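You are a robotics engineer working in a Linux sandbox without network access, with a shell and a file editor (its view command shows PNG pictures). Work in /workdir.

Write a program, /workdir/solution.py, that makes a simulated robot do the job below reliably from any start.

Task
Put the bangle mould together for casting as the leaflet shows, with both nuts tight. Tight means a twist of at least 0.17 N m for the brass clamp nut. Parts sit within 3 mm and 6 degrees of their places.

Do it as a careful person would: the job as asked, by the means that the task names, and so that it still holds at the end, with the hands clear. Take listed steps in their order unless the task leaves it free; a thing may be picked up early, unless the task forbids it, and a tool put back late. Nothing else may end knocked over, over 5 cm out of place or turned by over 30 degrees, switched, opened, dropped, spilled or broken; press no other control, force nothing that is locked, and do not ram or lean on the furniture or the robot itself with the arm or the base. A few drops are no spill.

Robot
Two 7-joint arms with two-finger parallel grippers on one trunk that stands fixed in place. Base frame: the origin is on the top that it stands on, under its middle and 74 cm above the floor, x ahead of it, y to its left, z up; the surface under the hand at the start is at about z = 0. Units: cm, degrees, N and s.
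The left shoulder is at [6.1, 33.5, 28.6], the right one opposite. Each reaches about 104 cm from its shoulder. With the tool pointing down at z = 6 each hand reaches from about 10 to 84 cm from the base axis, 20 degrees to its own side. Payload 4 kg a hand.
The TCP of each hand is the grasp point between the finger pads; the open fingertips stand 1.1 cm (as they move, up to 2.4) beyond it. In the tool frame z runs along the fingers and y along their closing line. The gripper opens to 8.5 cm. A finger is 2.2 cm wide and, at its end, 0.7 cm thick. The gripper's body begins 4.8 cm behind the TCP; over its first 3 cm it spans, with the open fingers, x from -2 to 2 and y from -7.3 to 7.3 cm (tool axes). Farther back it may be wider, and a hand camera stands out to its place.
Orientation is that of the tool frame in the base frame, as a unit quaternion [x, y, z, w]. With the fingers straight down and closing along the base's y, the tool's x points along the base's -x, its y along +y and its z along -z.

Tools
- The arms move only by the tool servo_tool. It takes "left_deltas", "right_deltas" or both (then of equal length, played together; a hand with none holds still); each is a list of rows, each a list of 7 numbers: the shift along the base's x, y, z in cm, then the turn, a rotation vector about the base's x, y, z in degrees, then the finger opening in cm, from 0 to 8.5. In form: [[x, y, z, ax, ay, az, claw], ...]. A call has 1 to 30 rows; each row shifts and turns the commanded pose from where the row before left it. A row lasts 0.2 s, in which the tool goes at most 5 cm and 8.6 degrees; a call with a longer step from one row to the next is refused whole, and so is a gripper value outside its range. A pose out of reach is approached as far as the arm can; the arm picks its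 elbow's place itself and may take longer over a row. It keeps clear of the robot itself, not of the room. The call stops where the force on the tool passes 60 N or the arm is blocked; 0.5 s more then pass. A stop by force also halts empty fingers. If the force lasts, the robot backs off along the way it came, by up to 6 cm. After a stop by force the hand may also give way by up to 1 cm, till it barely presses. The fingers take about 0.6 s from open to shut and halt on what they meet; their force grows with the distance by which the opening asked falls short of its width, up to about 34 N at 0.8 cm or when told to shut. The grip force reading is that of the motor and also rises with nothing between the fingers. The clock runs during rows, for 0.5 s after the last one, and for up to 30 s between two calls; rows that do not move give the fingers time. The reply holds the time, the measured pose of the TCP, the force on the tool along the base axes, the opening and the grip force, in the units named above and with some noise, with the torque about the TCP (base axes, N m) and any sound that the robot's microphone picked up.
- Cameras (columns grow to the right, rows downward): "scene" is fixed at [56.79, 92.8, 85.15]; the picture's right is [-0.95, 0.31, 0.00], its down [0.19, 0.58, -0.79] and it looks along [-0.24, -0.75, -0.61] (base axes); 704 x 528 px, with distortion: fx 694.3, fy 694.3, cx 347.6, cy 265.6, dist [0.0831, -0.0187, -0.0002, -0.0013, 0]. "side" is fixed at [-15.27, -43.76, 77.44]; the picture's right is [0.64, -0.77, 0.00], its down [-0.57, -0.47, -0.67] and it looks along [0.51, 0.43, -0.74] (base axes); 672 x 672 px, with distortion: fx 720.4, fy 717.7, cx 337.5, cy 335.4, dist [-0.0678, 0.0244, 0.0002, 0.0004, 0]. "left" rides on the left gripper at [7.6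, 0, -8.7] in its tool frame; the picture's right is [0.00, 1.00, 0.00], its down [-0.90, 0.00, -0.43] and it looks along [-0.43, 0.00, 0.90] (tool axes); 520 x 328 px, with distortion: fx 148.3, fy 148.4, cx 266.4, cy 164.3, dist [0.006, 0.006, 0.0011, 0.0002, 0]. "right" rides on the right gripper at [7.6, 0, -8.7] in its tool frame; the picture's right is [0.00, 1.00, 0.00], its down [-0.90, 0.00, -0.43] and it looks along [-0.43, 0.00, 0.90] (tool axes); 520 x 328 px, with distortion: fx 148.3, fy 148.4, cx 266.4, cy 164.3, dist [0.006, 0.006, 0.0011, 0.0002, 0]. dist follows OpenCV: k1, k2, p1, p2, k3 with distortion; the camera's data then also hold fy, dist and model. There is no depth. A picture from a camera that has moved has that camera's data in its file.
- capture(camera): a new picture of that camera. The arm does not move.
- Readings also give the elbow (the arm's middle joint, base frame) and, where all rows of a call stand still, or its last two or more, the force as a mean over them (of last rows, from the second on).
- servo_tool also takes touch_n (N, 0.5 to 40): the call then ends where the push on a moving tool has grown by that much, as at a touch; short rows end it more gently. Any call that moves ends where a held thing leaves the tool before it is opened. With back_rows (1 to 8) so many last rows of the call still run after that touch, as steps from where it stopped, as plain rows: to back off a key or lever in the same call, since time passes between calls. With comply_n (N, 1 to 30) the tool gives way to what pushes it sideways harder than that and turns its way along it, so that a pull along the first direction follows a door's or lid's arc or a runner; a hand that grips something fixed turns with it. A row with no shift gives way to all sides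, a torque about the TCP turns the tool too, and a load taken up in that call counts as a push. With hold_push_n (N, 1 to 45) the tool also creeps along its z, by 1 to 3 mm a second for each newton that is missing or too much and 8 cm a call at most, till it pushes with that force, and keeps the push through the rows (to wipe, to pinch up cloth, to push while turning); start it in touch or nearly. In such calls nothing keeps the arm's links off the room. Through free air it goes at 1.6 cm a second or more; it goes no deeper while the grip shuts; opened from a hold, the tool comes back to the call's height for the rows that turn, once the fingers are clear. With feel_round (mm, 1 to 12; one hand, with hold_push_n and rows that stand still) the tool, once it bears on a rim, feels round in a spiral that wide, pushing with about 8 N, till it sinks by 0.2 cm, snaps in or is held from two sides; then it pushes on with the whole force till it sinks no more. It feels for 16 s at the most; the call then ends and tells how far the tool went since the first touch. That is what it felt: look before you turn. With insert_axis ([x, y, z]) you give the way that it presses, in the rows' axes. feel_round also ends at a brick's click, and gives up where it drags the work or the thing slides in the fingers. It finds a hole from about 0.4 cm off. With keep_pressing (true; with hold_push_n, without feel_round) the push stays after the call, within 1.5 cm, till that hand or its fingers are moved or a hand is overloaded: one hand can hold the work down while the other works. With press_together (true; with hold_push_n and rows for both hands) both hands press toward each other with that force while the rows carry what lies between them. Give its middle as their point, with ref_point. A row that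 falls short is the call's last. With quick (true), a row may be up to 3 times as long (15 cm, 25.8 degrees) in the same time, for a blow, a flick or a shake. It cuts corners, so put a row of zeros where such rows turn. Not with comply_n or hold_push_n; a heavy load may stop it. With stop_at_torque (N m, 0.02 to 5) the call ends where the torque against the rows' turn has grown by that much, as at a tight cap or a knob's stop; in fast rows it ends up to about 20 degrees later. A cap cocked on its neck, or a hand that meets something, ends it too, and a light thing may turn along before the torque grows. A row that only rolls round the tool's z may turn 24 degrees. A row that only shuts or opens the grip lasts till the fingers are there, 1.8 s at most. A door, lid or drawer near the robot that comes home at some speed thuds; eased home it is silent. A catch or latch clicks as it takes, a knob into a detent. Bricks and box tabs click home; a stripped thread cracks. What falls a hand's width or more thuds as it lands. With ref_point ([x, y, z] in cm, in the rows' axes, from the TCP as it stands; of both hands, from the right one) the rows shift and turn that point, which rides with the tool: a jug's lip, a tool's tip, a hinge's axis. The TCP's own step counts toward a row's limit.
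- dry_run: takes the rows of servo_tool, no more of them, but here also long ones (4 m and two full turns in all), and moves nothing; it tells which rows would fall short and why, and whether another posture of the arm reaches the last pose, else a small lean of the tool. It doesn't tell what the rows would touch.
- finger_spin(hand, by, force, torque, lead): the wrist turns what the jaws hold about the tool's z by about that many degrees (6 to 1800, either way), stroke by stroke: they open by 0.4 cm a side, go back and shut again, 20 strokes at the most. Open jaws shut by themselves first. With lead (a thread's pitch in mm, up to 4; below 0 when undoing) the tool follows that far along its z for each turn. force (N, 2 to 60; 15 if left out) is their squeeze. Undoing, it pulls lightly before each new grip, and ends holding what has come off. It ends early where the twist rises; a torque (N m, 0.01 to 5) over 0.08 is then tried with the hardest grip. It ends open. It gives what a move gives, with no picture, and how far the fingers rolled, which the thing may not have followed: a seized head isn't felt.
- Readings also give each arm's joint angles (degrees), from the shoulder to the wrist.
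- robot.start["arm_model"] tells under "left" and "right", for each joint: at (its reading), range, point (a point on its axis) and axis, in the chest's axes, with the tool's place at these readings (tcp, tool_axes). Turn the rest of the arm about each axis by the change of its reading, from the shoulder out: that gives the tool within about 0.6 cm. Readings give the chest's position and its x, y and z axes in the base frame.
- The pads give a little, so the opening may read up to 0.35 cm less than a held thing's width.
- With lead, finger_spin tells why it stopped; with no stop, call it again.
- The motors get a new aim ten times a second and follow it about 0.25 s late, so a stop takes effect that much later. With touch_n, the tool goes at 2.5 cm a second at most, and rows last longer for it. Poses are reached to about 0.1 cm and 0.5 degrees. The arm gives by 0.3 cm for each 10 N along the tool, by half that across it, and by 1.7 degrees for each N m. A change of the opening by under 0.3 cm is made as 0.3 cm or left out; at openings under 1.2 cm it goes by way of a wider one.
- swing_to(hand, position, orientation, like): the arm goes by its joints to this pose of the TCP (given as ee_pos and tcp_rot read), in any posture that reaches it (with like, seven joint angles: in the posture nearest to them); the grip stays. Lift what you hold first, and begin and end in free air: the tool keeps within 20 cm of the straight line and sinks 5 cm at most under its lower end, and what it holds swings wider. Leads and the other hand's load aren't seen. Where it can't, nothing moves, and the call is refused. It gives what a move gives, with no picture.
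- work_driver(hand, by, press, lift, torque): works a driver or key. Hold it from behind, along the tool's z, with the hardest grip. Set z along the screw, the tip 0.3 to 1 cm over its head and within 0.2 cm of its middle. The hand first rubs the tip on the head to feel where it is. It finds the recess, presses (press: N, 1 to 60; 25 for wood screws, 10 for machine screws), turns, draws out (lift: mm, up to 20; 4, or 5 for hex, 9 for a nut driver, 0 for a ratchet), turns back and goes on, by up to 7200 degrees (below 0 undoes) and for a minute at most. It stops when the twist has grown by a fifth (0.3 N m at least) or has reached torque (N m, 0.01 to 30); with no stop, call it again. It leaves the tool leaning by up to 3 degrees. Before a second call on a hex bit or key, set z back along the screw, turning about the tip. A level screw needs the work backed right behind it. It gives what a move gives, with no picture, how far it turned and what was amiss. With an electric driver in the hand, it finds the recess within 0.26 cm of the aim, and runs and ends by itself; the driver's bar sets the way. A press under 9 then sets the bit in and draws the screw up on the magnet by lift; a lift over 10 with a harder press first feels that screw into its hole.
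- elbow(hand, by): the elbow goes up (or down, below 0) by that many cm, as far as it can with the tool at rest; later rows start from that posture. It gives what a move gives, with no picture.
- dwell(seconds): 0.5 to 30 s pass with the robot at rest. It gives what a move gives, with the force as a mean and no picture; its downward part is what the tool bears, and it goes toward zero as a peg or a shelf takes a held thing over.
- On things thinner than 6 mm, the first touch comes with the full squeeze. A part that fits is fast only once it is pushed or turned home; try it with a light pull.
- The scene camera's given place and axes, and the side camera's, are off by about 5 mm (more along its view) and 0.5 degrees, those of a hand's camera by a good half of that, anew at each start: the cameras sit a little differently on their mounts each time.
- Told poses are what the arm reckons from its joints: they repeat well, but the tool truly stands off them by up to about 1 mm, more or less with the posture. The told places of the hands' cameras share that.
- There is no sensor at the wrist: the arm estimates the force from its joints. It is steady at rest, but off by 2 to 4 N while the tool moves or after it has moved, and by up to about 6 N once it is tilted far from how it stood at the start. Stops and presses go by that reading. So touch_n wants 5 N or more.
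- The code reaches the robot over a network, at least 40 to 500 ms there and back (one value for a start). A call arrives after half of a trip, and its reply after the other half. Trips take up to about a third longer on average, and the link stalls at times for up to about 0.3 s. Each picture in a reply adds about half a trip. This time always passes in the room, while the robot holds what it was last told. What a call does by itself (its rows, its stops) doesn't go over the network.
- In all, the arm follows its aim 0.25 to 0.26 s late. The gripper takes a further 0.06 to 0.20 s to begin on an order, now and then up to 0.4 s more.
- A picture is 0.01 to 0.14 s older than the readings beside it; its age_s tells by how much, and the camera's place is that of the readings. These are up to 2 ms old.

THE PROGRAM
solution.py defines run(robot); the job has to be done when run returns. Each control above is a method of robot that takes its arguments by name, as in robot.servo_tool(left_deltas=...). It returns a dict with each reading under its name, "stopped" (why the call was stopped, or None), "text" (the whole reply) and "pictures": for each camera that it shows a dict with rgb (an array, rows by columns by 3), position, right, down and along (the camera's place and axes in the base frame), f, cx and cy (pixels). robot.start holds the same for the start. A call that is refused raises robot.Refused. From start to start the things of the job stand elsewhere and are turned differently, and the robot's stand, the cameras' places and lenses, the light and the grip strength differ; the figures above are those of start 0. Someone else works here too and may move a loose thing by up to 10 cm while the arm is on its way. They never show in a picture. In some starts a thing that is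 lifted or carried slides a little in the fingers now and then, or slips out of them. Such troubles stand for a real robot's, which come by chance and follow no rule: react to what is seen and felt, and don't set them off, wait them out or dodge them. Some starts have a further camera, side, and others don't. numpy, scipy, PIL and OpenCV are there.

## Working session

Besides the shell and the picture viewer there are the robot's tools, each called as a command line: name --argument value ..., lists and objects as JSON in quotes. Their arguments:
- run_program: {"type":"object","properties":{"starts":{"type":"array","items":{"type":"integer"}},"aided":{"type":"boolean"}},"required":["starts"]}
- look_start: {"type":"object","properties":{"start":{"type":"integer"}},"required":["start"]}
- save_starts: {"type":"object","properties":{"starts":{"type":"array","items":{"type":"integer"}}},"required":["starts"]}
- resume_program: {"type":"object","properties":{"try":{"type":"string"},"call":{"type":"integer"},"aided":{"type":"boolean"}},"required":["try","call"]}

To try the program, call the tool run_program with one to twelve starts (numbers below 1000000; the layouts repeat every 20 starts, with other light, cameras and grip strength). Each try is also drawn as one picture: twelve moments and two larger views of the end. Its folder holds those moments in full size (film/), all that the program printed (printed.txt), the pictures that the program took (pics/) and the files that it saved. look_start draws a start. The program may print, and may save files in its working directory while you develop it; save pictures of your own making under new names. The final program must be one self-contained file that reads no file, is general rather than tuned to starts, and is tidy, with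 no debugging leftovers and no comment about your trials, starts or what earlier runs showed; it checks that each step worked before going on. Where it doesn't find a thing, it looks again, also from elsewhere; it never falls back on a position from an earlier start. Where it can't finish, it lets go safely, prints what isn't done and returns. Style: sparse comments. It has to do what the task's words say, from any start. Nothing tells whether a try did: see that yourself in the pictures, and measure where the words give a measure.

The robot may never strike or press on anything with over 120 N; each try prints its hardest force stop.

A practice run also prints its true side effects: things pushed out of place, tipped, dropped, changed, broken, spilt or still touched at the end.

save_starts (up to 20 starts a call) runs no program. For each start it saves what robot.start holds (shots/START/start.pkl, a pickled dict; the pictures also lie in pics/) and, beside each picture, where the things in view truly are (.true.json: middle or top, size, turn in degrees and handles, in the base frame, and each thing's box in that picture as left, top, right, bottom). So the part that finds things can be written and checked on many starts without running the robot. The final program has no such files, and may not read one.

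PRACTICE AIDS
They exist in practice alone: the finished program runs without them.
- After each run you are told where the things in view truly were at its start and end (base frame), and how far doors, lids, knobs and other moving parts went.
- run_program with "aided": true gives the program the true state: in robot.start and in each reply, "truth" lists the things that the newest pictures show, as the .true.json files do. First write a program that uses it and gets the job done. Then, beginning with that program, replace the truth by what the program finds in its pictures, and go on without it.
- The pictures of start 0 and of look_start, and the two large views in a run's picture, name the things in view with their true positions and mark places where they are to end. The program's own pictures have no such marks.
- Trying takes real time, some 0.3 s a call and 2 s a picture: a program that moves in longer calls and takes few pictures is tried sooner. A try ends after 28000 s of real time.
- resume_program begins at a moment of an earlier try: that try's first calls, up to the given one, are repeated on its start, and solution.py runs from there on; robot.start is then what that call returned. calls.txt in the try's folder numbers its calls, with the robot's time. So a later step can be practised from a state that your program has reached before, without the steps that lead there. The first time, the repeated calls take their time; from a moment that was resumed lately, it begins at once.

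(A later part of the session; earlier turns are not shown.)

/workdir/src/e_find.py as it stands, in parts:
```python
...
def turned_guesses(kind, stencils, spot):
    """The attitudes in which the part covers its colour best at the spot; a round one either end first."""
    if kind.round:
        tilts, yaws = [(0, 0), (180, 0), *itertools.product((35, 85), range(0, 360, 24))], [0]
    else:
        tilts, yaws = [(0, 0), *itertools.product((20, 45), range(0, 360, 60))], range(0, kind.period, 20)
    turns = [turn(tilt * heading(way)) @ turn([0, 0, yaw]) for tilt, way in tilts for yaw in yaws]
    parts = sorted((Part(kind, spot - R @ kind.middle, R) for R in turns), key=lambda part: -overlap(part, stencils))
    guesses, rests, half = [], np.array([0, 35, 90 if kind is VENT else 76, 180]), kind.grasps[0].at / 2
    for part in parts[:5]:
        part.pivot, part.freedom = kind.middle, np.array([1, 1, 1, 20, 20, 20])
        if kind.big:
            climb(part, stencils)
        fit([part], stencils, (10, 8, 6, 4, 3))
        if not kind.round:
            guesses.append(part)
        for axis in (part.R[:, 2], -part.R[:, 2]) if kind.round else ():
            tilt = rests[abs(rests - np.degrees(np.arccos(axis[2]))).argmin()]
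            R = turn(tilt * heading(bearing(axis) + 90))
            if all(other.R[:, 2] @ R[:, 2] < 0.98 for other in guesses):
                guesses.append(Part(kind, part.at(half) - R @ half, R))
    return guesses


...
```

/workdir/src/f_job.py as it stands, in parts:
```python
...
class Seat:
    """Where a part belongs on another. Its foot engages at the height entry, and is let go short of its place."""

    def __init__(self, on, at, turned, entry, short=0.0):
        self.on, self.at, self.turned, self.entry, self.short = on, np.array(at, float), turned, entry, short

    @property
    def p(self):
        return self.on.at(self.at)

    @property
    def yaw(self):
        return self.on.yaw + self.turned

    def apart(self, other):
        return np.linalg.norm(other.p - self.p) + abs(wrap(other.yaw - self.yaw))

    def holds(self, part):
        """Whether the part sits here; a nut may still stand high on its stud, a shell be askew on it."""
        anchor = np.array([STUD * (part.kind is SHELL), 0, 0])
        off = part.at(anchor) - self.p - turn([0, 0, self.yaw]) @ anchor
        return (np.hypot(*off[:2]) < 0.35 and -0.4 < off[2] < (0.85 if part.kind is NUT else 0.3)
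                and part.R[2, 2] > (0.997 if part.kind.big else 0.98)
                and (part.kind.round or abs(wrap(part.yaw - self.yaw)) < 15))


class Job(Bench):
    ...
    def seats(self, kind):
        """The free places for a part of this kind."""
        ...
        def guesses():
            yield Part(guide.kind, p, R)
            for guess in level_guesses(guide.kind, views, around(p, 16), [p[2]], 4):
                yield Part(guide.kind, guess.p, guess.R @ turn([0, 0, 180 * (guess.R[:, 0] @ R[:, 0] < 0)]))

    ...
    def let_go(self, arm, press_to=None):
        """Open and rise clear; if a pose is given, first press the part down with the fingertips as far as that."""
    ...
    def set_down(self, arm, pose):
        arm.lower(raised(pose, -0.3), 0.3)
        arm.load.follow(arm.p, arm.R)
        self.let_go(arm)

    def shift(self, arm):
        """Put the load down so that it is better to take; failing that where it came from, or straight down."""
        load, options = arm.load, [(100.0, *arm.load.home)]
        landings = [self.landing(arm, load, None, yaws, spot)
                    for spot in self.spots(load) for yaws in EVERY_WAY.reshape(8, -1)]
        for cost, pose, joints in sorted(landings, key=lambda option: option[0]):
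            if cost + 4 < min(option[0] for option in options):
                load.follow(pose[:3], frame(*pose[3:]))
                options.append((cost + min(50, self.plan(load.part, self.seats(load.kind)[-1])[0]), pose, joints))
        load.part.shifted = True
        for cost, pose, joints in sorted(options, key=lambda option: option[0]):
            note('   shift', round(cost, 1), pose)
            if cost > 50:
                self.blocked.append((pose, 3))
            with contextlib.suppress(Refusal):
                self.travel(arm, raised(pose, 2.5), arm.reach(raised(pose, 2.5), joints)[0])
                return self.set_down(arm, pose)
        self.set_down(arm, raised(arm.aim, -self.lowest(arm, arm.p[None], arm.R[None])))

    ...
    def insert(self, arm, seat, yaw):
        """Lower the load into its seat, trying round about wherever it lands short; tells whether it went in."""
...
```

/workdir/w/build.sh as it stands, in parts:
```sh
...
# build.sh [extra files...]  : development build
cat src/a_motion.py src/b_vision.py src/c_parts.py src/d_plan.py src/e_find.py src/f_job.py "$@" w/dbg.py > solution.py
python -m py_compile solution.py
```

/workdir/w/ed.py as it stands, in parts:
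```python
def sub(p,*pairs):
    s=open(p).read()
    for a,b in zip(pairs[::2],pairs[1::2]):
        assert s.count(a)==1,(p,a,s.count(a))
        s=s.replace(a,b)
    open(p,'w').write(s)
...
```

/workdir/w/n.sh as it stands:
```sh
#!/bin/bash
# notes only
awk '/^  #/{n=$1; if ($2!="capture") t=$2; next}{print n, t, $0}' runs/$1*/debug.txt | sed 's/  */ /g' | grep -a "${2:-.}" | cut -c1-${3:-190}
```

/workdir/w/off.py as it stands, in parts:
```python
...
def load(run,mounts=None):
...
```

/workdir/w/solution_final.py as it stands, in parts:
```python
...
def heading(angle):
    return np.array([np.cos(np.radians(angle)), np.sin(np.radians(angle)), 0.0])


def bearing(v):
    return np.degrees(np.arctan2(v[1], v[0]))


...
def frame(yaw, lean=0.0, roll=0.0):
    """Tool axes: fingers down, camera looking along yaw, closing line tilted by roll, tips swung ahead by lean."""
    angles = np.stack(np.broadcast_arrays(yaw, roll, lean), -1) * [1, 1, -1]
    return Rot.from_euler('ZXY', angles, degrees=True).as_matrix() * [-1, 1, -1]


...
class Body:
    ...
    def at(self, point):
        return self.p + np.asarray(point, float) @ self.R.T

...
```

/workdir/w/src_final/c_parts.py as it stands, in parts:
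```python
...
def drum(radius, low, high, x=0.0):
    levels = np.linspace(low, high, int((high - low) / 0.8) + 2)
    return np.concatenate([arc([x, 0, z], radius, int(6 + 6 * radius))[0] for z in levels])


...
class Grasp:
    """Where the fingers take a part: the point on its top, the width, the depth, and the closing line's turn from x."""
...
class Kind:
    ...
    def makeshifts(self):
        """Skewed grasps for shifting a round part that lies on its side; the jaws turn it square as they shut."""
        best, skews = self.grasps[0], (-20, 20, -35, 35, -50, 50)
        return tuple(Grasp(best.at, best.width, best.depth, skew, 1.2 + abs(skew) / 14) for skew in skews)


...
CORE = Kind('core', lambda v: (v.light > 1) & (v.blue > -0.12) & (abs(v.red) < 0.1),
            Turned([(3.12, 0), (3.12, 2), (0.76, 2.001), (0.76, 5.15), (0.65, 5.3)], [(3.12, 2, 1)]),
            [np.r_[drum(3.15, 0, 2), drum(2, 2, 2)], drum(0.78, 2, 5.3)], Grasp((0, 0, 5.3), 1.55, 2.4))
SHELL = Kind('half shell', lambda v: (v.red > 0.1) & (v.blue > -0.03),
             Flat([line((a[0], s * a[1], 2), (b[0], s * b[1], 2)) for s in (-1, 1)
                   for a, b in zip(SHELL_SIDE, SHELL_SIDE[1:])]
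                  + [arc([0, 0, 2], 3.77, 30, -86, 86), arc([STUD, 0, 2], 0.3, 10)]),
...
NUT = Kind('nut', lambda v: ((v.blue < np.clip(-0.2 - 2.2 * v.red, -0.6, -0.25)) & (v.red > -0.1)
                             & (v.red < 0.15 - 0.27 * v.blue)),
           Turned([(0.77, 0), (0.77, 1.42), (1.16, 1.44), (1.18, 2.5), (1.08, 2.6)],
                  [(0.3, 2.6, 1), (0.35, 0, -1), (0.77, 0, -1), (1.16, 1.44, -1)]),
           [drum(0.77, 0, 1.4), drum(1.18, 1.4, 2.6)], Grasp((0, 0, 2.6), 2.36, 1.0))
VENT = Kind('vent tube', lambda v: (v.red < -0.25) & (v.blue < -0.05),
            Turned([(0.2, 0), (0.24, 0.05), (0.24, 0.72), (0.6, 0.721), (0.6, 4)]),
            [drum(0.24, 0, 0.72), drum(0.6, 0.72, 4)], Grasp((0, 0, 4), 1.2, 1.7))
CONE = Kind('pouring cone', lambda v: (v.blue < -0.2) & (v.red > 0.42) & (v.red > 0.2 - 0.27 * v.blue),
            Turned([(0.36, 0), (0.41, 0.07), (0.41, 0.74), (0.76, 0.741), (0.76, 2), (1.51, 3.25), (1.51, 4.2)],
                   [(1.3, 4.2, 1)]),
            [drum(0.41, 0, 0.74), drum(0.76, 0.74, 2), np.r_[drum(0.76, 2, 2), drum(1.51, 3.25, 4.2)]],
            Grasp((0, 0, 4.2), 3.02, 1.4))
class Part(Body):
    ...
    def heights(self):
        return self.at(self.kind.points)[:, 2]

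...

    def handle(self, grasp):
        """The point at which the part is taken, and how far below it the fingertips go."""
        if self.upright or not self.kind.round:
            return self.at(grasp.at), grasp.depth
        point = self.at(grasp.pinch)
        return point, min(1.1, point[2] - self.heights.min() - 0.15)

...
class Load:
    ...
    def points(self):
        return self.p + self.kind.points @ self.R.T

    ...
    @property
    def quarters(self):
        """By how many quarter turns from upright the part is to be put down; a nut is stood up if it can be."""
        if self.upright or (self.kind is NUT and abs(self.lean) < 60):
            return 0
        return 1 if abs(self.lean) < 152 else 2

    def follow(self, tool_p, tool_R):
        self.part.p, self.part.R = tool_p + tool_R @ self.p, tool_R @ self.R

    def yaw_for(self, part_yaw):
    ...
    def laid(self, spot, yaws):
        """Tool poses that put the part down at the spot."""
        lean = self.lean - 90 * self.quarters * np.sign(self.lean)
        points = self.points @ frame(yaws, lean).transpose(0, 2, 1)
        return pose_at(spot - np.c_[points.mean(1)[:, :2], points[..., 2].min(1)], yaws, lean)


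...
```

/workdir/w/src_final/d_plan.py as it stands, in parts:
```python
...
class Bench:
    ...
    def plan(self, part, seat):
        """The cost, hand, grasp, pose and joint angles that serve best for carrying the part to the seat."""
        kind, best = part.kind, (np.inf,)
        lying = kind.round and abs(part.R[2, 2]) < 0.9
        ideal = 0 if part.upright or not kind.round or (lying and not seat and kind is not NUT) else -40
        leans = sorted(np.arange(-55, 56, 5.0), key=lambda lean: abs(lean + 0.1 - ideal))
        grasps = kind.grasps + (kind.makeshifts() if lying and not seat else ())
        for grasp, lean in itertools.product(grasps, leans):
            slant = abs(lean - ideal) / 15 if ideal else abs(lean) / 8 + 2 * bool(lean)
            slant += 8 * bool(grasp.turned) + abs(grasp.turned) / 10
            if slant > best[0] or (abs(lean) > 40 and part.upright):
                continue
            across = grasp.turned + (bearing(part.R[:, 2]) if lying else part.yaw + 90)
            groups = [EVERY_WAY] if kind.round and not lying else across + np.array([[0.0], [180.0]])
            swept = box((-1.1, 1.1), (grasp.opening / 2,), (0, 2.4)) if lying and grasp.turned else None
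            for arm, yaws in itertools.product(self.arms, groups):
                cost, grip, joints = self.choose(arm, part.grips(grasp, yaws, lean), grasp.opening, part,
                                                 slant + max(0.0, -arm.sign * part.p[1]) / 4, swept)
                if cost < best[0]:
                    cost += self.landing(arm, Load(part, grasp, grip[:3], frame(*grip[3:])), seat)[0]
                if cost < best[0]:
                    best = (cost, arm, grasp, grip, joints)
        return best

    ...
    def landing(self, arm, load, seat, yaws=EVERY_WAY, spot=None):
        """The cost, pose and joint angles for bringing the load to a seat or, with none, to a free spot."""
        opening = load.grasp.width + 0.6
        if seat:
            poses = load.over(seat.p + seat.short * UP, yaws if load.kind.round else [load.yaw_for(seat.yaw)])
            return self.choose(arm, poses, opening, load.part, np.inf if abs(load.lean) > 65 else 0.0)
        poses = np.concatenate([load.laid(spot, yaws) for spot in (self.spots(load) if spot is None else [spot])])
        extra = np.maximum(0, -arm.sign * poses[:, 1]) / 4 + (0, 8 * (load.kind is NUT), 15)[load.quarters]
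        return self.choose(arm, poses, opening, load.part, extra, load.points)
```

View /workdir/w/a.png

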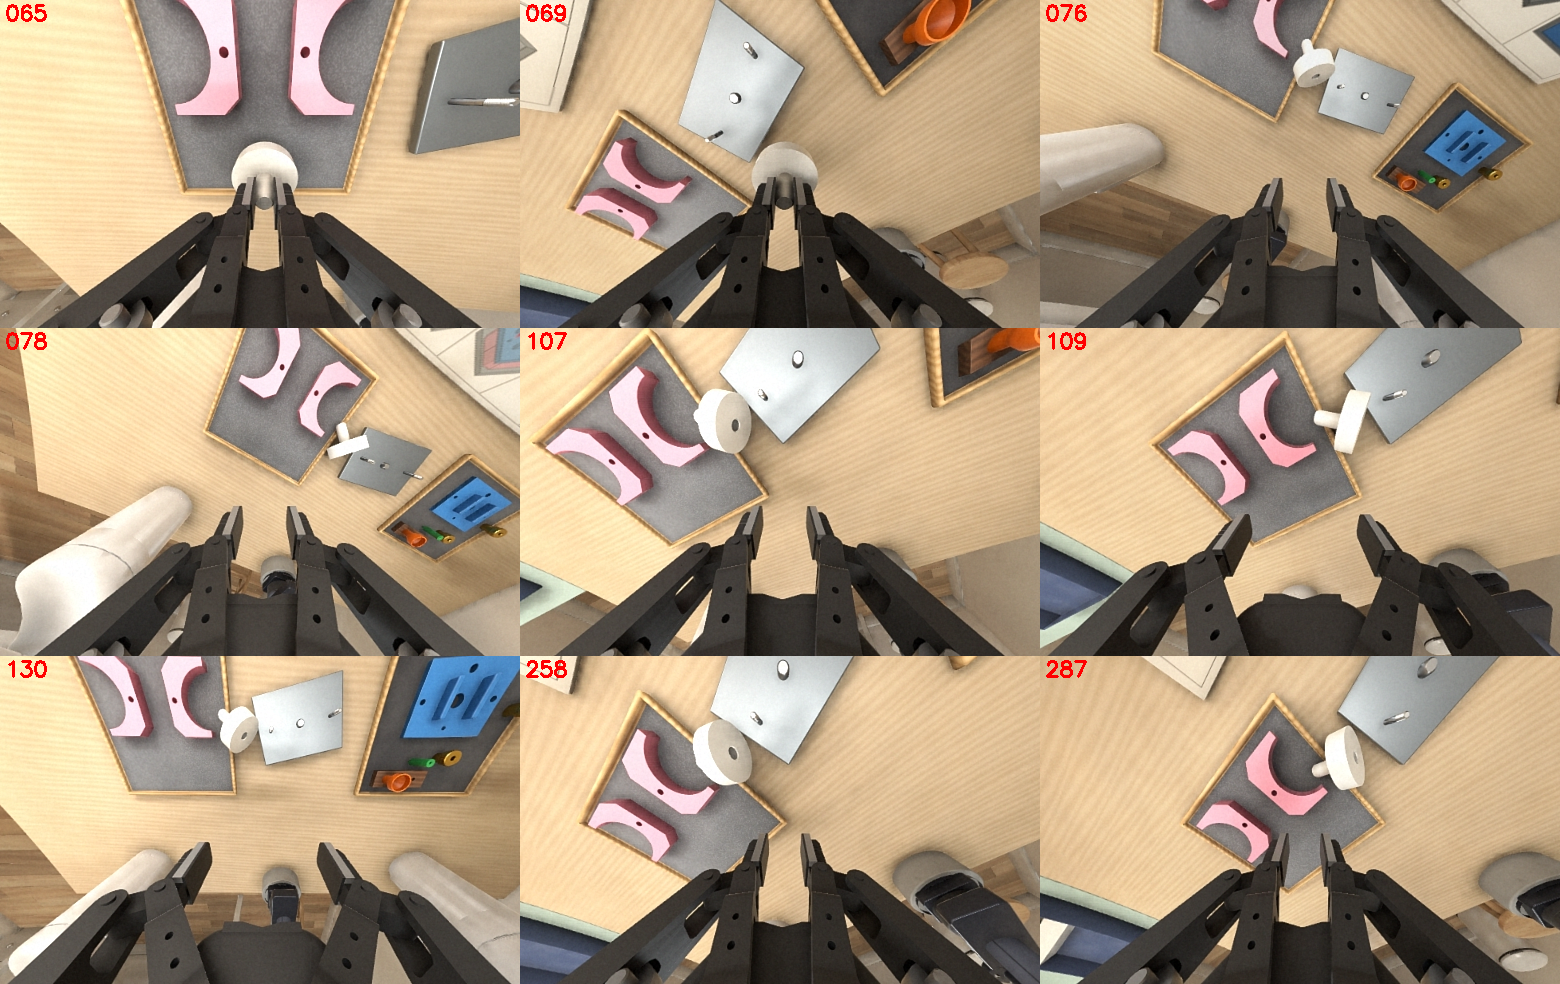

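```bash
cd /workdir; python - <<'E'
import sys; sys.path.insert(0,'w')
from ed import *
sub('src/c_parts.py',
"""(0.76, 5.15), (0.65, 5.3)], [(3.12, 2, 1)]),
            [np.r_[drum(3.15, 0, 2), drum(2, 2, 2)], drum(0.78, 2, 5.3)], Grasp((0, 0, 5.3), 1.55, 2.4))
""","""(0.76, 5.15), (0.65, 5.3)],
                   [(3.12, 2, 1), (3.12, 0, -1), (0.6, 0, -1)]),
            [np.r_[drum(3.15, 0, 2), drum(2, 2, 2)], drum(0.78, 2, 5.3)], Grasp((0, 0, 5.3), 1.55, 2.4))
CORE_RIM, CORE_TIPPED = Grasp((0, 0, 2), 6.24, 2.0), 126
""",
"""    @property
    def middle(self):
        return self.at(self.kind.middle)
""","""    @property
    def lying(self):
        return self.kind.round and abs(self.R[2, 2]) < 0.9

    @property
    def tipped(self):
        \"\"\"Whether this is a core that lies with its rim over its stem.\"\"\"
        return self.kind is CORE and self.R[2, 2] < 0.3

    @property
    def middle(self):
        return self.at(self.kind.middle)
""",
"""    def handle(self, grasp):
""","""    def grasps(self, shifting):
        if self.tipped:
            return (CORE_RIM,) * shifting
        return self.kind.grasps + (self.kind.makeshifts() if self.lying and shifting else ())

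    def handle(self, grasp):
""",
"""    def quarters(self):
        \"\"\"By how many quarter turns from upright the part is to be put down; a nut is stood up if it can be.\"\"\"
        if self.upright or (self.kind is NUT and abs(self.lean) < 60):
            return 0
        return 1 if abs(self.lean) < 152 else 2

    def follow(self, tool_p, tool_R):
        self.part.p, self.part.R = tool_p + tool_R @ self.p, tool_R @ self.R
""","""    def tilt(self):
        \"\"\"How far from upright the part is to be put down; a nut or a core is stood up as far as it can be.\"\"\"
        if self.kind is CORE:
            short = abs(self.lean - np.clip(self.lean, -55, 40))
            return short if short < 53 else CORE_TIPPED
        if self.upright or (self.kind is NUT and abs(self.lean) < 60):
            return 0
        return 90 if abs(self.lean) < 152 else 180

    def follow(self, tool_p, tool_R):
        self.part.p, self.part.R = tool_p + tool_R @ self.p, tool_R @ self.R

    def leave(self, tool_p, tool_R):
        \"\"\"Take the part to be let go here; a core that stands on the edge of its foot settles on it.\"\"\"
        self.follow(tool_p, tool_R)
        part = self.part
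        if self.kind is CORE and not part.tipped:
            edge = part.at(self.kind.points[part.heights.argmin()])
            part.p, part.R = edge + CORE_RIM.width / 2 * heading(bearing(part.p - edge)), np.eye(3)
""",
"lean = self.lean - 90 * self.quarters * np.sign(self.lean)","lean = self.lean - self.tilt * np.sign(self.lean)")
sub('src/d_plan.py',
"""        kind, best = part.kind, (np.inf,)
        lying = kind.round and abs(part.R[2, 2]) < 0.9
        ideal = 0 if part.upright or not kind.round or (lying and not seat and kind is not NUT) else -40
""","""        kind, lying, best = part.kind, part.lying, (np.inf,)
        ideal = 0 if part.upright or not kind.round or (lying and not seat and kind in (VENT, CONE)) else -40
""",
"""        grasps = kind.grasps + (kind.makeshifts() if lying and not seat else ())
        for grasp, lean in itertools.product(grasps, leans):
""","""        for grasp, lean in itertools.product(part.grasps(not seat), leans):
""",
"""        extra = np.maximum(0, -arm.sign * poses[:, 1]) / 4 + (0, 8 * (load.kind is NUT), 15)[load.quarters]
""","""        extra = np.maximum(0, -arm.sign * poses[:, 1]) / 4
        extra += load.tilt / 12 if load.kind in (NUT, CORE) else 15 * (load.tilt == 180)
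""")
sub('src/f_job.py',
"""        arm.load.follow(arm.p, arm.R)
        self.let_go(arm)
""","""        arm.load.leave(arm.p, arm.R)
        self.let_go(arm)
""",
"""                load.follow(pose[:3], frame(*pose[3:]))
                options.append((cost + min(50, self.plan(load.part, self.seats(load.kind)[-1])[0]), pose, joints))
""","""                load.leave(pose[:3], frame(*pose[3:]))
                seat = None if load.part.tipped else self.seats(load.kind)[-1]
                options.append((cost + min(50, self.plan(load.part, seat)[0]), pose, joints))
""")
sub('src/e_find.py',
"""    \"\"\"The attitudes in which the part covers its colour best at the spot; a round one either end first.\"\"\"
    if kind.round:
        tilts, yaws = [(0, 0), (180, 0), *itertools.product((35, 85), range(0, 360, 24))], [0]
""","""    \"\"\"The attitudes in which the part covers its colour best at the spot; a small one either end first.\"\"\"
    if kind.round:
        slopes = (35, 85, CORE_TIPPED) if kind is CORE else (35, 85)
        tilts, yaws = [(0, 0), (180, 0), *itertools.product(slopes, range(0, 360, 24))], [0]
""",
"""        if not kind.round:
            guesses.append(part)
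        for axis in (part.R[:, 2], -part.R[:, 2]) if kind.round else ():
""","""        if kind.big:
            guesses.append(part)
        for axis in () if kind.big else (part.R[:, 2], -part.R[:, 2]):
""")
E
python - <<'E'
import pickle,base64
L=pickle.load(open('/workdir/runs/049_start167/log.pkl','rb'))
S=dict(L[0][2],pictures={})
open('/workdir/w/fresh.py','w').write(f'''

import pickle, base64
_S = pickle.loads(base64.b64decode({base64.b64encode(pickle.dumps(S))!r}))
VAC = [29.6, 21.0, 0.5]
_init = Job.__init__
def _new(self, robot):
    robot.start = {{**_S, **robot.start}}
    robot.start['pictures'] = {{s: robot.capture(camera=s)['pictures'][s] for s in ('left', 'right')}}
    _init(self, robot); self.vacated.append(np.array(VAC))
Job.__init__ = _new
_att = Job.attempt
def _attempt(self, kind):
    if kind is not CORE: raise SystemError('core done')
    _att(self, kind)
Job.attempt = _attempt
''')
E
w/build.sh w/fresh.py; cp w/solution_final.py w/solution_050.py
```

```text
(no output)
```

resume_program --try "050_start187" --call 66

```text
start 187: the program ran to its end; ended at 522 s after 124 calls; force stops 0; side effects: none; picture: runs/051_start187/film.png
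truly, at the start (base frame, cm): mould base plate middle [37.2, -1.5, 2.5], turned 103.0 degrees; mould core middle [29.6, 21.0, 3.2], turned -90.0 degrees; pink half shell middle [39.8, 26.2, 1.5], turned -90.0 degrees; pink half shell middle [39.8, 15.8, 1.5], turned 90.0 degrees; blue mould plate middle [39.8, -25.0, 1.6], turned -90.0 degrees; orange pouring cone middle [28.3, -18.5, 3.1], turned -90.0 degrees; green vent tube middle [31.3, -22.4, 2.5], turned -78.0 degrees; brass clamp nut middle [31.9, -27.0, 1.8], turned 155.0 degrees; brass clamp nut middle [38.4, -34.0, 1.8], turned 63.0 degrees; leaflet middle [61.9, -4.8, 13.3], turned -88.0 degrees; grey felt tray middle [35.8, 21.0, 0.6], turned -90.0 degrees; black felt tray middle [35.8, -25.0, 0.9], turned -90.0 degrees
truly, at the end (base frame, cm): mould base plate middle [37.2, -1.5, 2.5], turned 103.0 degrees; mould core middle [37.2, -1.6, 3.9], turned -131.0 degrees; pink half shell middle [39.8, 26.2, 1.5], turned -90.0 degrees; pink half shell middle [39.8, 15.8, 1.5], turned 90.0 degrees; blue mould plate middle [39.8, -25.0, 1.6], turned -90.0 degrees; orange pouring cone middle [28.3, -18.5, 3.1], turned -90.0 degrees; green vent tube middle [31.3, -22.4, 2.5], turned -78.0 degrees; brass clamp nut middle [31.9, -27.0, 1.8], turned 155.0 degrees; brass clamp nut middle [38.4, -34.0, 1.8], turned 63.0 degrees; black felt tray middle [35.8, -25.0, 0.9], turned -90.0 degrees; grey felt tray middle [35.8, 21.0, 0.6], turned -90.0 degrees
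Stopped, as core done. Not done: fit a half shell, fit a half shell, fit a plate, fit a nut, fit a nut, tighten a nut, tighten a nut, fit a vent tube, fit a pouring cone, look the mould over.
```

```bash
cd /workdir; ls; ls w; wc -l src/*; w/s.sh 051_start187
```

```text
__pycache__
pics
runs
shots
solution.py
src
start0
w
a.png
b.png
build.sh
c.png
chk.py
col.pkl
dbg.py
dragt.py
e1.py
e2.py
e3.py
e4.py
e5.py
e6.py
e7.py
e81.py
e85.py
ed.py
fin.py
final.py
fresh.py
grab.py
head.py
layouts.pkl
m003.pkl
m_scene0.png
m_scene1.png
m_side0.png
m_side1.png
mont.py
n.sh
nospin.py
o1.txt
o2.txt
o3.txt
off.py
off44.py
p.sh
replay.py
res.py
res_91_474.py
restore.py
rockt.py
s.sh
solution_050.py
solution_final.py
src_020
src_023
src_029
src_038
src_043
src_044
src_046
src_048
src_final
st
st.py
states.pkl
t1.py
t10.py
t11.py
t12.py
t13.py
t14.py
t15.py
t16.py
t17.py
t18.py
t19.py
t2.py
t20.py
t20_44.py
t21.py
t22.py
t23.py
t24.py
t25.py
t26.py
t27.py
t28.py
t29.py
t3.py
t30.py
t31.py
t32.py
t33.py
t34.py
t35.py
t36.py
t37.py
t38.py
t39.py
t4.py
t40.py
t41.py
t5.py
t50.py
t51.py
t52.py
t53.py
t6.py
t60.py
t61.py
t62.py
t63.py
t64.py
t65.py
t66.py
t67.py
t68.py
t69.py
t7.py
t70.py
t71.py
t8.py
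t80.py
t82.py
t83.py
t84.py
t86.py
t87.py
t9.py
tab.py
twist.py
upto.py
vA.py
vB.py
vC.py
vis.py
x3.py
x4.py
x5.py
x6.py
x7.py
x8.py
x9.py
  218 src/a_motion.py
  247 src/b_vision.py
  207 src/c_parts.py
  187 src/d_plan.py
  234 src/e_find.py
  670 src/f_job.py
 1763 total
cal l 0.95 cal r 0.97 #49 !the core is not to be found 
#62 373.1 core l 38,19 y92 l-35 #69 !the core keeps moving 
#69 420.0 core l 36,9 y49 l-40 RELAY #88 !the core lies awkwardly 
#88 473.6 core l 31,20 y180 l0 L:-0.0
```

```bash
cd /workdir; cat src/a_motion.py src/b_vision.py
```

```text
"""Put the bangle mould together: core, half shells, plate, both nuts tight, vent tube and pouring cone."""
import contextlib
import copy
import functools
import itertools

import cv2
import numpy as np
from scipy.ndimage import gaussian_filter1d
from scipy.spatial.transform import Rotation as Rot

UP = np.array([0.0, 0.0, 1.0])


class Trouble(Exception):
    """A step did not work out."""


class Refusal(Trouble):
    """A move could not be made, and no harm is done."""


# ---------------------------------------------------------------- geometry

def wrap(angle):
    return (angle + 180.0) % 360.0 - 180.0


def unit(v):
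    return v / np.maximum(np.linalg.norm(v, axis=-1, keepdims=True), 1e-9)


def heading(angle):
    return np.array([np.cos(np.radians(angle)), np.sin(np.radians(angle)), 0.0])


def bearing(v):
    return np.degrees(np.arctan2(v[1], v[0]))


def turn(vector):
    return Rot.from_rotvec(np.radians(vector)).as_matrix()


def frame(yaw, lean=0.0, roll=0.0):
    """Tool axes: fingers down, camera looking along yaw, closing line tilted by roll, tips swung ahead by lean."""
    angles = np.stack(np.broadcast_arrays(yaw, roll, lean), -1) * [1, 1, -1]
    return Rot.from_euler('ZXY', angles, degrees=True).as_matrix() * [-1, 1, -1]


def pose_at(place, yaw, lean=0.0, roll=0.0):
    """A tool pose (x, y, z, yaw, lean, roll), or rows of them."""
    angles = np.stack(np.broadcast_arrays(yaw, lean, roll), -1)
    return np.concatenate(np.broadcast_arrays(np.asarray(place, float), angles), -1)


def offset(pose, by):
    return pose + pose_at(by, 0)


def raised(pose, by):
    return offset(pose, by * UP)


def tip_reach(opening):
    """How far the fingertips stand beyond the TCP."""
    return np.sqrt(5.72 ** 2 - (opening / 2 - 0.55) ** 2) - 3.26


def strain(joints):
    """How awkward rows of joint angles are; inf past the safe limits or with the wrist turned over."""
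    used = abs(joints) / [150, 110, 165, 142, 150, 112, 162]
    cost = (used ** 8).sum(1) + abs(joints[:, 2]) / 25 + abs(joints[:, 4]) / 90
    over = (joints[:, 5] < 0) & (abs(joints[:, 4]) > 70)
    return np.where((used.max(1) > 1) | (joints[:, 3] < 30) | over, np.inf, cost)


# ---------------------------------------------------------------- arms

class Arm:
    """One arm: its readings, its kinematics and its moves."""

    def __init__(self, robot, side, blocked):
        self.robot, self.side, self.blocked = robot, side, blocked
        self.sign = 1 if side == 'left' else -1
        model, chest = robot.start['arm_model'][side], np.array(robot.start['chest position'])
        self.zero, self.limits = np.array(model['at']), np.array(model['range'])[:, 1]
        self.points, self.axes = np.array(model['point']) + chest, unit(np.array(model['axis']))
        self.tcp = np.array(model['tcp']) + chest
        self.tool = Rot.from_matrix(np.array(model['tool_axes']).T).as_matrix()
        self.shoulder = self.points[0] * [1, 1, 0]
        self.claw, self.load = 8.5, None
        self.mount, self.calibrated = np.zeros(6), False
        self.read(robot.start)
        self.aim = self.pose

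    def read(self, reply):
        def get(name):
            return np.array(reply[f'{self.side}_{name}'], float)
        self.p, self.R = get('ee_pos'), Rot.from_quat(get('tcp_rot')).as_matrix()
        self.opening, self.squeeze = float(get('gripper_width')), float(get('grip_force'))
        self.joints = get('joint angles')
        yaw, roll, back = Rot.from_matrix(self.R * [-1, 1, -1]).as_euler('ZXY', degrees=True)
        self.pose = pose_at(self.p, yaw, -back, roll)
        return reply

    def chain(self, joints):
        """TCP, tool axes, joint points and joint axes for rows of joint angles."""
        R, t = np.tile(np.eye(3), (len(joints), 1, 1)), np.zeros((len(joints), 3))
        points, axes = [], []
        for point, axis, change in zip(self.points, self.axes, (joints - self.zero).T):
            points.append(R @ point + t)
            axes.append(R @ axis)
            R = R @ turn(change[:, None] * axis)
            t = points[-1] - R @ point
        return R @ self.tcp + t, R @ self.tool, np.stack(points, 1), np.stack(axes, 1)

    def advance(self, joints, poses, free=1.0):
        """One least-motion step of the joints toward the poses, as the arm itself takes it."""
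        p, R, points, axes = self.chain(joints)
        wanted = frame(*poses[:, 3:].T)
        error = np.c_[poses[:, :3] - p, 30 * Rot.from_matrix(wanted @ R.transpose(0, 2, 1)).as_rotvec()]
        J = np.concatenate([np.cross(axes, p[:, None] - points), 30 * axes], 2) * np.reshape(free, (-1, 1))
        step = np.degrees(J @ np.linalg.solve(J.transpose(0, 2, 1) @ J + np.eye(6), error[..., None]))[..., 0]
        return joints + step / np.maximum(1, abs(step).max(1, keepdims=True) / 25)

    def reach(self, poses, joints):
        """Joint angles for the poses, near the given ones and with the same swivel of the elbow."""
        poses = np.atleast_2d(poses)
        joints = np.broadcast_to(joints, (len(poses), 7))
        for _ in range(16):
            joints = self.advance(joints, poses, [1, 1, 0, 1, 1, 1, 1])
        p, R = self.chain(joints)[:2]
        miss = abs(p - poses[:, :3]).max(1) + 30 * abs(R - frame(*poses[:, 3:].T)).max((1, 2))
        return np.where(miss[:, None] < 0.3, joints, 180.0)

    def postures(self, poses):
        """Six postures for each pose: three swivels of the elbow and the wrist either way round."""
        poses = np.repeat(poses, 3, 0)
        toward = bearing((poses[:, :3] - 31 * frame(*poses[:, 3:].T)[:, :, 2] - self.shoulder).T)
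        joints = np.tile([[0.0, 20, swivel, 115, 0, 45, 0] for swivel in (0, 25, -25)], (len(poses) // 3, 1))
        joints[:, 0], joints[:, 6] = -self.sign * toward, 180 - self.sign * (poses[:, 3] - toward)
        joints = self.reach(poses, joints)
        return wrap(np.stack([joints, joints * [1, 1, 1, 1, 1, -1, 1] + [0, 0, 0, 0, 180, 0, 180]], 1)).reshape(-1, 7)

    def call(self, control, **arguments):
        try:
            return self.read(getattr(self.robot, control)(**arguments))
        except self.robot.Refused as refusal:
            raise Refusal(f'the {self.side} arm refused: {refusal}') from None

    def halt(self, why):
        self.aim = self.pose
        if 'blocked' in why:
            self.blocked.append((self.pose, 12))
        raise Trouble(f'the {self.side} arm: {why}')

    def swing(self, pose, joints):
        orientation = Rot.from_matrix(frame(*pose[3:])).as_quat().tolist()
        stopped = self.call('swing_to', hand=self.side, position=pose[:3].tolist(), orientation=orientation,
                            like=joints.tolist())['stopped']
        if stopped or np.linalg.norm(self.p - pose[:3]) > 1:
            self.halt(stopped or 'fell short')
        self.aim = np.array(pose, float)

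    def play(self, rows, **options):
        """Run the rows; tells whether they ended at a touch."""
        for first in range(0, len(rows), 30):
            chunk = np.array(rows[first:first + 30], float).tolist()
            stopped = self.call('servo_tool', **{f'{self.side}_deltas': chunk}, **options)['stopped']
            if stopped and (not options or 'measured' in stopped):
                self.halt(stopped)
            if stopped:
                return True
        return False

    def still(self, count):
        return [[0, 0, 0, 0, 0, 0, self.claw]] * count

    def go(self, pose, step=3.5, **options):
        """Go straight from the commanded pose to this one; tells whether that ended at a touch."""
        span = np.r_[pose[:3] - self.aim[:3], wrap(pose[3:] - self.aim[3:])]
        count = int(max(np.linalg.norm(span[:3]) / step, np.linalg.norm(span[3:]) / 7)) + 1
        frames = frame(*np.linspace(self.aim[3:], self.aim[3:] + span[3:], count + 1).T)
        turns = Rot.from_matrix(frames[1:] @ frames[:-1].transpose(0, 2, 1)).as_rotvec(degrees=True)
        if self.play([[*span[:3] / count, *by, self.claw] for by in turns] + self.still(1), **options):
            self.aim = self.aim + span * ((self.p - self.aim[:3]) @ span[:3]) / max(span[:3] @ span[:3], 1e-6)
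            return True
        if np.linalg.norm(self.p - pose[:3]) > 0.8:
            self.halt('fell short')
        self.aim = np.array(pose, float)
        return False

    def spin(self, by, torque, pitch):
        """Turn what stands between the jaws; gives why that ended early, if so, and how far the fingers rolled."""
        reply = self.call('finger_spin', hand=self.side, by=by, force=60, torque=torque, lead=10 * pitch)
        self.aim = self.pose
        return reply['stopped'] or '', abs(reply.get('fingers rolled', 0))

    def unwind(self, yaw, joints):
        """Roll the upright tool back to a yaw, the way round that takes the wrist back to these joint angles."""
        wound = 1.2 * self.sign * (self.joints[6] - joints[6])
        by = wound + wrap(yaw - self.aim[3] - wound)
        count = int(abs(by) / 15) + 1
        self.play([[0, 0, 0, 0, 0, by / count, self.claw]] * count)
        self.aim = np.r_[self.aim[:3], yaw, self.aim[4:]]

    def lower(self, pose, step):
        """Go down to the pose, or till something bears the tool; gives the height left to go."""
        touched, left = self.go(pose, step, touch_n=7), self.p[2] - pose[2]
        return max(0.01, left) if touched or left > 0.2 else 0.0

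    def grip(self, opening):
        self.claw = float(np.clip(opening, 0, 8.5))
        self.play(self.still(3))

    def holds(self, width):
        return self.squeeze > 6 and -0.4 < self.opening - width < 0.6


# ---------------------------------------------------------------- cameras

CAMERA_AT = np.array([7.62, 0.0, -8.65])
CAMERA_AXES = turn([0, -25.5, 0]) @ turn([0, 0, 90])


def box(xs, ys, zs):
    return np.array([(x, y, z) for x in xs for y in ys for z in zs], float)


def grown(mask, by):
    return cv2.dilate(np.uint8(mask), cv2.getStructuringElement(cv2.MORPH_ELLIPSE, (2 * by + 1,) * 2)) > 0


class View:
    """A picture of a hand camera, with the tool's pose when it was taken."""

    def __init__(self, arm, picture):
        self.arm, self.tool_p, self.opening = arm, arm.p, arm.opening
        told = np.array([picture[k] for k in ('right', 'down', 'along')], float).T
        self.tool_R = Rot.from_matrix(told @ CAMERA_AXES.T).as_matrix()
        self.rgb = np.asarray(picture['rgb'], np.float32)
        self.focal = np.array([picture['f'], picture.get('fy', picture['f'])], float)
        self.centre = np.array([picture['cx'], picture['cy']], float)
        self.dist = np.array(picture.get('dist', np.zeros(5)), float)
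        self.clear = ~self.hand()
        logs = np.log(cv2.GaussianBlur(self.rgb, (0, 0), 0.7) + 4)
        tint = logs[..., ::2] - logs[..., 1:2]
        palm = self.paint([self.tool_p + box((-2, 2), (-3, 3), (-8, -5.5)) @ self.tool_R.T])
        self.red, self.blue = (tint - np.median(tint[palm], 0)).transpose(2, 0, 1)
        self.light = self.rgb.min(2) / np.percentile(self.rgb.min(2)[self.clear], 80)

    def camera(self, mount=None):
        mount = self.arm.mount if mount is None else mount
        return (self.tool_p + self.tool_R @ (CAMERA_AT + mount[:3]), self.tool_R @ turn(mount[3:]) @ CAMERA_AXES)

    def project(self, points, mount=None):
        eye, axes = self.camera(mount)
        local = (points - eye) @ axes
        flat = np.clip(local[..., :2] / np.maximum(local[..., 2:], 0.01), -4, 4)
        x, y, (k1, k2, p1, p2, k3) = flat[..., 0], flat[..., 1], self.dist
        r = x * x + y * y
        return self.centre + self.focal * np.stack([x * k + 2 * p1 * x * y + p2 * (r + 2 * x * x),
                                                    y * k + 2 * p2 * x * y + p1 * (r + 2 * y * y)], -1)

    def at_height(self, pixels, z):
        flat = cv2.undistortPoints(((np.reshape(pixels, (-1, 1, 2)) - self.centre) / self.focal),
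                                   np.eye(3), self.dist)[:, 0]
        eye, axes = self.camera()
        rays = np.c_[flat, np.ones(len(flat))] @ axes.T
        return eye + rays * ((z - eye[2]) / np.minimum(rays[:, 2], -0.01))[:, None]

    def paint(self, hulls):
        mask = np.zeros(self.rgb.shape[:2], np.uint8)
        for hull in hulls:
            pixels = np.round(self.project(hull) * 8).astype(np.int32)
            cv2.fillConvexPoly(mask, cv2.convexHull(pixels), 1, shift=3)
        return mask > 0

    def less(self, mask):
        view = copy.copy(self)
        view.clear = self.clear & ~grown(mask, 2)
        return view

    def without(self, parts):
        """This view, less what the parts cover."""
        return self.less(self.paint([hull for part in parts for hull in part.hulls()]))

    def stencil(self, kind):
        """This view with white where the picture has that kind of part's colour, and black elsewhere."""
        view = copy.copy(self)
        view.mask = cv2.morphologyEx(kind.colour(self).astype(np.uint8), cv2.MORPH_OPEN, np.ones((3, 3))) > 0
        view.rgb = view.mask[..., None] * np.float32([255, 200, 0])
        return view

    def hand(self):
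        """Where the gripper covers the picture."""
        half, tip = self.opening / 2, tip_reach(self.opening)
        hulls = [box((-2, 2), (-4, 4), (-8, -4.9))]
        for s in (-1, 1):
            hulls += [np.r_[box((-1.1, 1.1), (s * half, s * (half + 0.7)), (tip,)),
                            box((-1.1, 1.1), (s * half, s * (half + 1.45)), (tip - 0.8, tip - 3.8))],
                      np.r_[box((-1.4, 1.4), (s * half, s * (half + 2.4)), (tip - 3.9,)),
                            box((-2, 2), (s * 0.5, s * 7.3), (-7.5,))]]
        hulls = [self.tool_p + hull @ self.tool_R.T for hull in hulls]
        return grown(self.paint(hulls), 2 if self.arm.calibrated else 14)

    def sample(self, image, pixels):
        pixels = np.asarray(pixels, np.float32)
        grid = pixels.reshape(-1, 1, 2) if pixels.ndim == 2 else pixels
        values = cv2.remap(image.astype(np.float32), grid, None, cv2.INTER_LINEAR)
        return values.reshape(pixels.shape[:-1] + image.shape[2:])

    def edges(self, points, tangents, reach, channels):
        """The picture's edges next to the projected points: places, normals and which were found."""
        pixels = self.project(points)
        along = unit(self.project(points + 0.01 * tangents) - pixels)
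        normals = along[:, ::-1] * [1, -1]
        offsets = np.arange(-reach - 2, reach + 2.01, 0.25)
        lines = pixels[:, None] + normals[:, None] * offsets[:, None]
        profile = np.mean([self.sample(self.rgb, lines + k * along[:, None]) for k in (-0.7, 0, 0.7)], 0)
        slope = 4 * np.linalg.norm(gaussian_filter1d(profile @ channels.T, 2.5, axis=1, order=1), axis=2)
        open_ = self.sample(self.clear, lines) > 0.99
        peak = (slope >= np.roll(slope, 1, 1)) & (slope > np.roll(slope, -1, 1)) & (abs(offsets) <= reach) & open_
        row, best = np.arange(len(pixels)), (peak * slope * np.exp(-(offsets / reach) ** 2)).argmax(1)
        before, top, after = slope[row, best - 1], slope[row, best], slope[row, best + 1]
        shift = offsets[best] + 0.125 * (before - after) / np.minimum(before - 2 * top + after, -1e-6)
        seen = self.sample(self.clear, pixels) > 0.99
        return pixels + normals * shift[:, None], normals, seen & peak[row, best] & (top > 4), seen


# ---------------------------------------------------------------- shapes

def line(a, b, trim=0.25):
    a, b = np.array(a, float), np.array(b, float)
    length = np.linalg.norm(b - a)
    steps = np.linspace(trim, length - trim, max(2, int(length / 0.35)))
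    return a + unit(b - a) * steps[:, None], np.tile(unit(b - a), (len(steps), 1))


def arc(centre, radius, count, start=0, end=360):
    angles = np.radians(start + (end - start) * (np.arange(count) + 0.5) / count)
    c, s = np.cos(angles), np.sin(angles)
    return centre + radius * np.c_[c, s, 0 * c], np.c_[-s, c, 0 * c]


def joined(curves):
    return tuple(np.concatenate(part) for part in zip(*curves))


def rectangle(a, b, z):
    corners = [(a, -b, z), (a, b, z), (-a, b, z), (-a, -b, z)]
    return [line(corners[i - 1], corners[i], 0.4) for i in range(4)]


class Flat:
    """A part that is known by the edges of its top face."""

    def __init__(self, curves, channels=np.eye(3)):
        self.points, self.tangents = joined(curves)
        self.channels = np.array(channels, float)

    def outline(self, eye):
        return self.points, self.tangents


class Turned:
    """A part that is round about its z, from (radius, z) pairs; rings (radius, z, facing) are edges on flat faces."""

    def __init__(self, profile, rings=(), channels=np.eye(3)):
        self.channels = np.array(channels, float)
        self.radii, self.levels = np.array(profile, float).T
        self.rings, self.height = rings, self.levels[-1]

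    def covers(self, eye, points, before=False):
        """Whether the sight lines through the points meet the part."""
        rays = unit(points - eye)
        span = np.hypot(self.height, 2 * self.radii.max())
        depth = np.linspace(-span, -0.15 if before else span, 160)
        path = points[:, None] + rays[:, None] * depth[:, None]
        radius = np.interp(path[..., 2], self.levels, self.radii, left=-1, right=-1)
        return (np.hypot(path[..., 0], path[..., 1]) < radius).any(1)

    def outline(self, eye):
        curves = [arc([0, 0, z], r, int(14 + 14 * r)) for r, z in zip(self.radii, self.levels)]
        for r0, z0, r1, z1 in zip(self.radii, self.levels, self.radii[1:], self.levels[1:]):
            if z1 - z0 > 0.3:
                cosine = (r0 + (r1 - r0) * (eye[2] - z0) / (z1 - z0)) / max(np.hypot(*eye[:2]), 1e-6)
                for side in (-1, 1) if abs(cosine) < 0.98 else ():
                    out = heading(bearing(eye) + side * np.degrees(np.arccos(cosine)))
                    a, b = r0 * out + z0 * UP, r1 * out + z1 * UP
                    steps = np.linspace(0.15, 0.85, int((z1 - z0) / 0.2) + 1)[:, None]
                    curves.append((a + (b - a) * steps, np.tile(unit(b - a), (len(steps), 1))))
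        points, tangents = joined(curves)
        across = 0.05 * unit(np.cross(tangents, points - eye))
        keep = ~(self.covers(eye, points + across) & self.covers(eye, points - across))
        curves = [(points[keep], tangents[keep])]
        for r, z, facing in self.rings:
            if facing * unit(eye - z * UP)[2] > 0.45:
                points, tangents = arc([0, 0, z], r, int(14 + 14 * r))
                keep = ~self.covers(eye, points + 0.02 * facing * UP, before=True)
                curves.append((points[keep], tangents[keep]))
        return joined(curves)


class Body:
    """A shape at a pose, with the freedom (cm, degrees, along the given axes) that a fit leaves it."""

    def __init__(self, shape, p, R, freedom=(2, 2, 0, 0, 0, 20), axes=None):
        self.shape, self.p, self.R = shape, np.array(p, float), np.array(R, float)
        self.freedom, self.axes = np.array(freedom, float), np.eye(3) if axes is None else axes
        self.pivot, self.match, self.seen = np.zeros(3), 0.0, 0.0

    @property
    def yaw(self):
        return bearing(self.R[:, 0])

    def at(self, point):
        return self.p + np.asarray(point, float) @ self.R.T

    def moved(self, change):
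        R = turn(self.axes @ change[3:]) @ self.R
        return self.at(self.pivot) + self.axes @ change[:3] - R @ self.pivot, R


def fit(bodies, views, reaches=(6, 4, 3, 2, 2), calibrate=False):
    """Shift the bodies (and the camera's mount) till their edges lie on those of the pictures."""
    arm = views[0].arm
    spread = np.concatenate([b.freedom for b in bodies] + [np.array([1, 1, 1, 0.5, 0.5, 0.5]) * calibrate])
    free, state, mount = np.flatnonzero(spread), np.zeros(len(spread)), arm.mount

    def misses(state, k, view, points, targets, normals):
        p, R = bodies[k].moved(state[6 * k:6 * k + 6])
        seen_from = view.arm.mount if view.arm is not arm else mount + state[-6:]
        return ((view.project(p + points @ R.T, seen_from) - targets) * normals).sum(1)

    for reach in reaches:
        pairs, totals = [], np.zeros((len(bodies), 2))
        for k, body in enumerate(bodies):
            p, R = body.moved(state[6 * k:6 * k + 6])
            for view in views:
                points, tangents = body.shape.outline((view.camera()[0] - p) @ R)
                targets, normals, found, seen = view.edges(p + points @ R.T, tangents @ R.T, reach, body.shape.channels)
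                totals[k] += seen.sum(), len(seen)
                if found.any():
                    pairs.append((k, view, points[found], targets[found], normals[found]))
        slopes = []
        for pair in pairs:
            base, slope = misses(state, *pair), np.zeros((len(pair[2]), len(state)))
            for i in free[(free // 6 == pair[0]) | (free >= len(state) - 6)]:
                slope[:, i] = (misses(state + 1e-3 * np.eye(len(state))[i], *pair) - base) / 1e-3
            slopes.append(slope[:, free])
        for _ in range(4 if pairs else 0):
            miss, slope = np.concatenate([misses(state, *pair) for pair in pairs]), np.concatenate(slopes)
            weight = 2 / (1 + (miss / max(0.35, reach / 5)) ** 2)
            state[free] -= np.linalg.solve(slope.T @ (slope * weight[:, None]) + np.diag(spread[free] ** -2.0),
                                           slope.T @ (weight * miss) + state[free] / spread[free] ** 2)
        arm.mount = mount + state[-6:]
    hits = np.zeros(len(bodies))
    for pair in pairs:
        hits[pair[0]] += np.exp(-0.5 * (misses(state, *pair) / 0.6) ** 2).sum()
    for k, body in enumerate(bodies):
        body.p, body.R = body.moved(state[6 * k:6 * k + 6])
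        body.match, body.seen = hits[k] / max(totals[k, 0], 8), totals[k, 0] / totals[k, 1]
```

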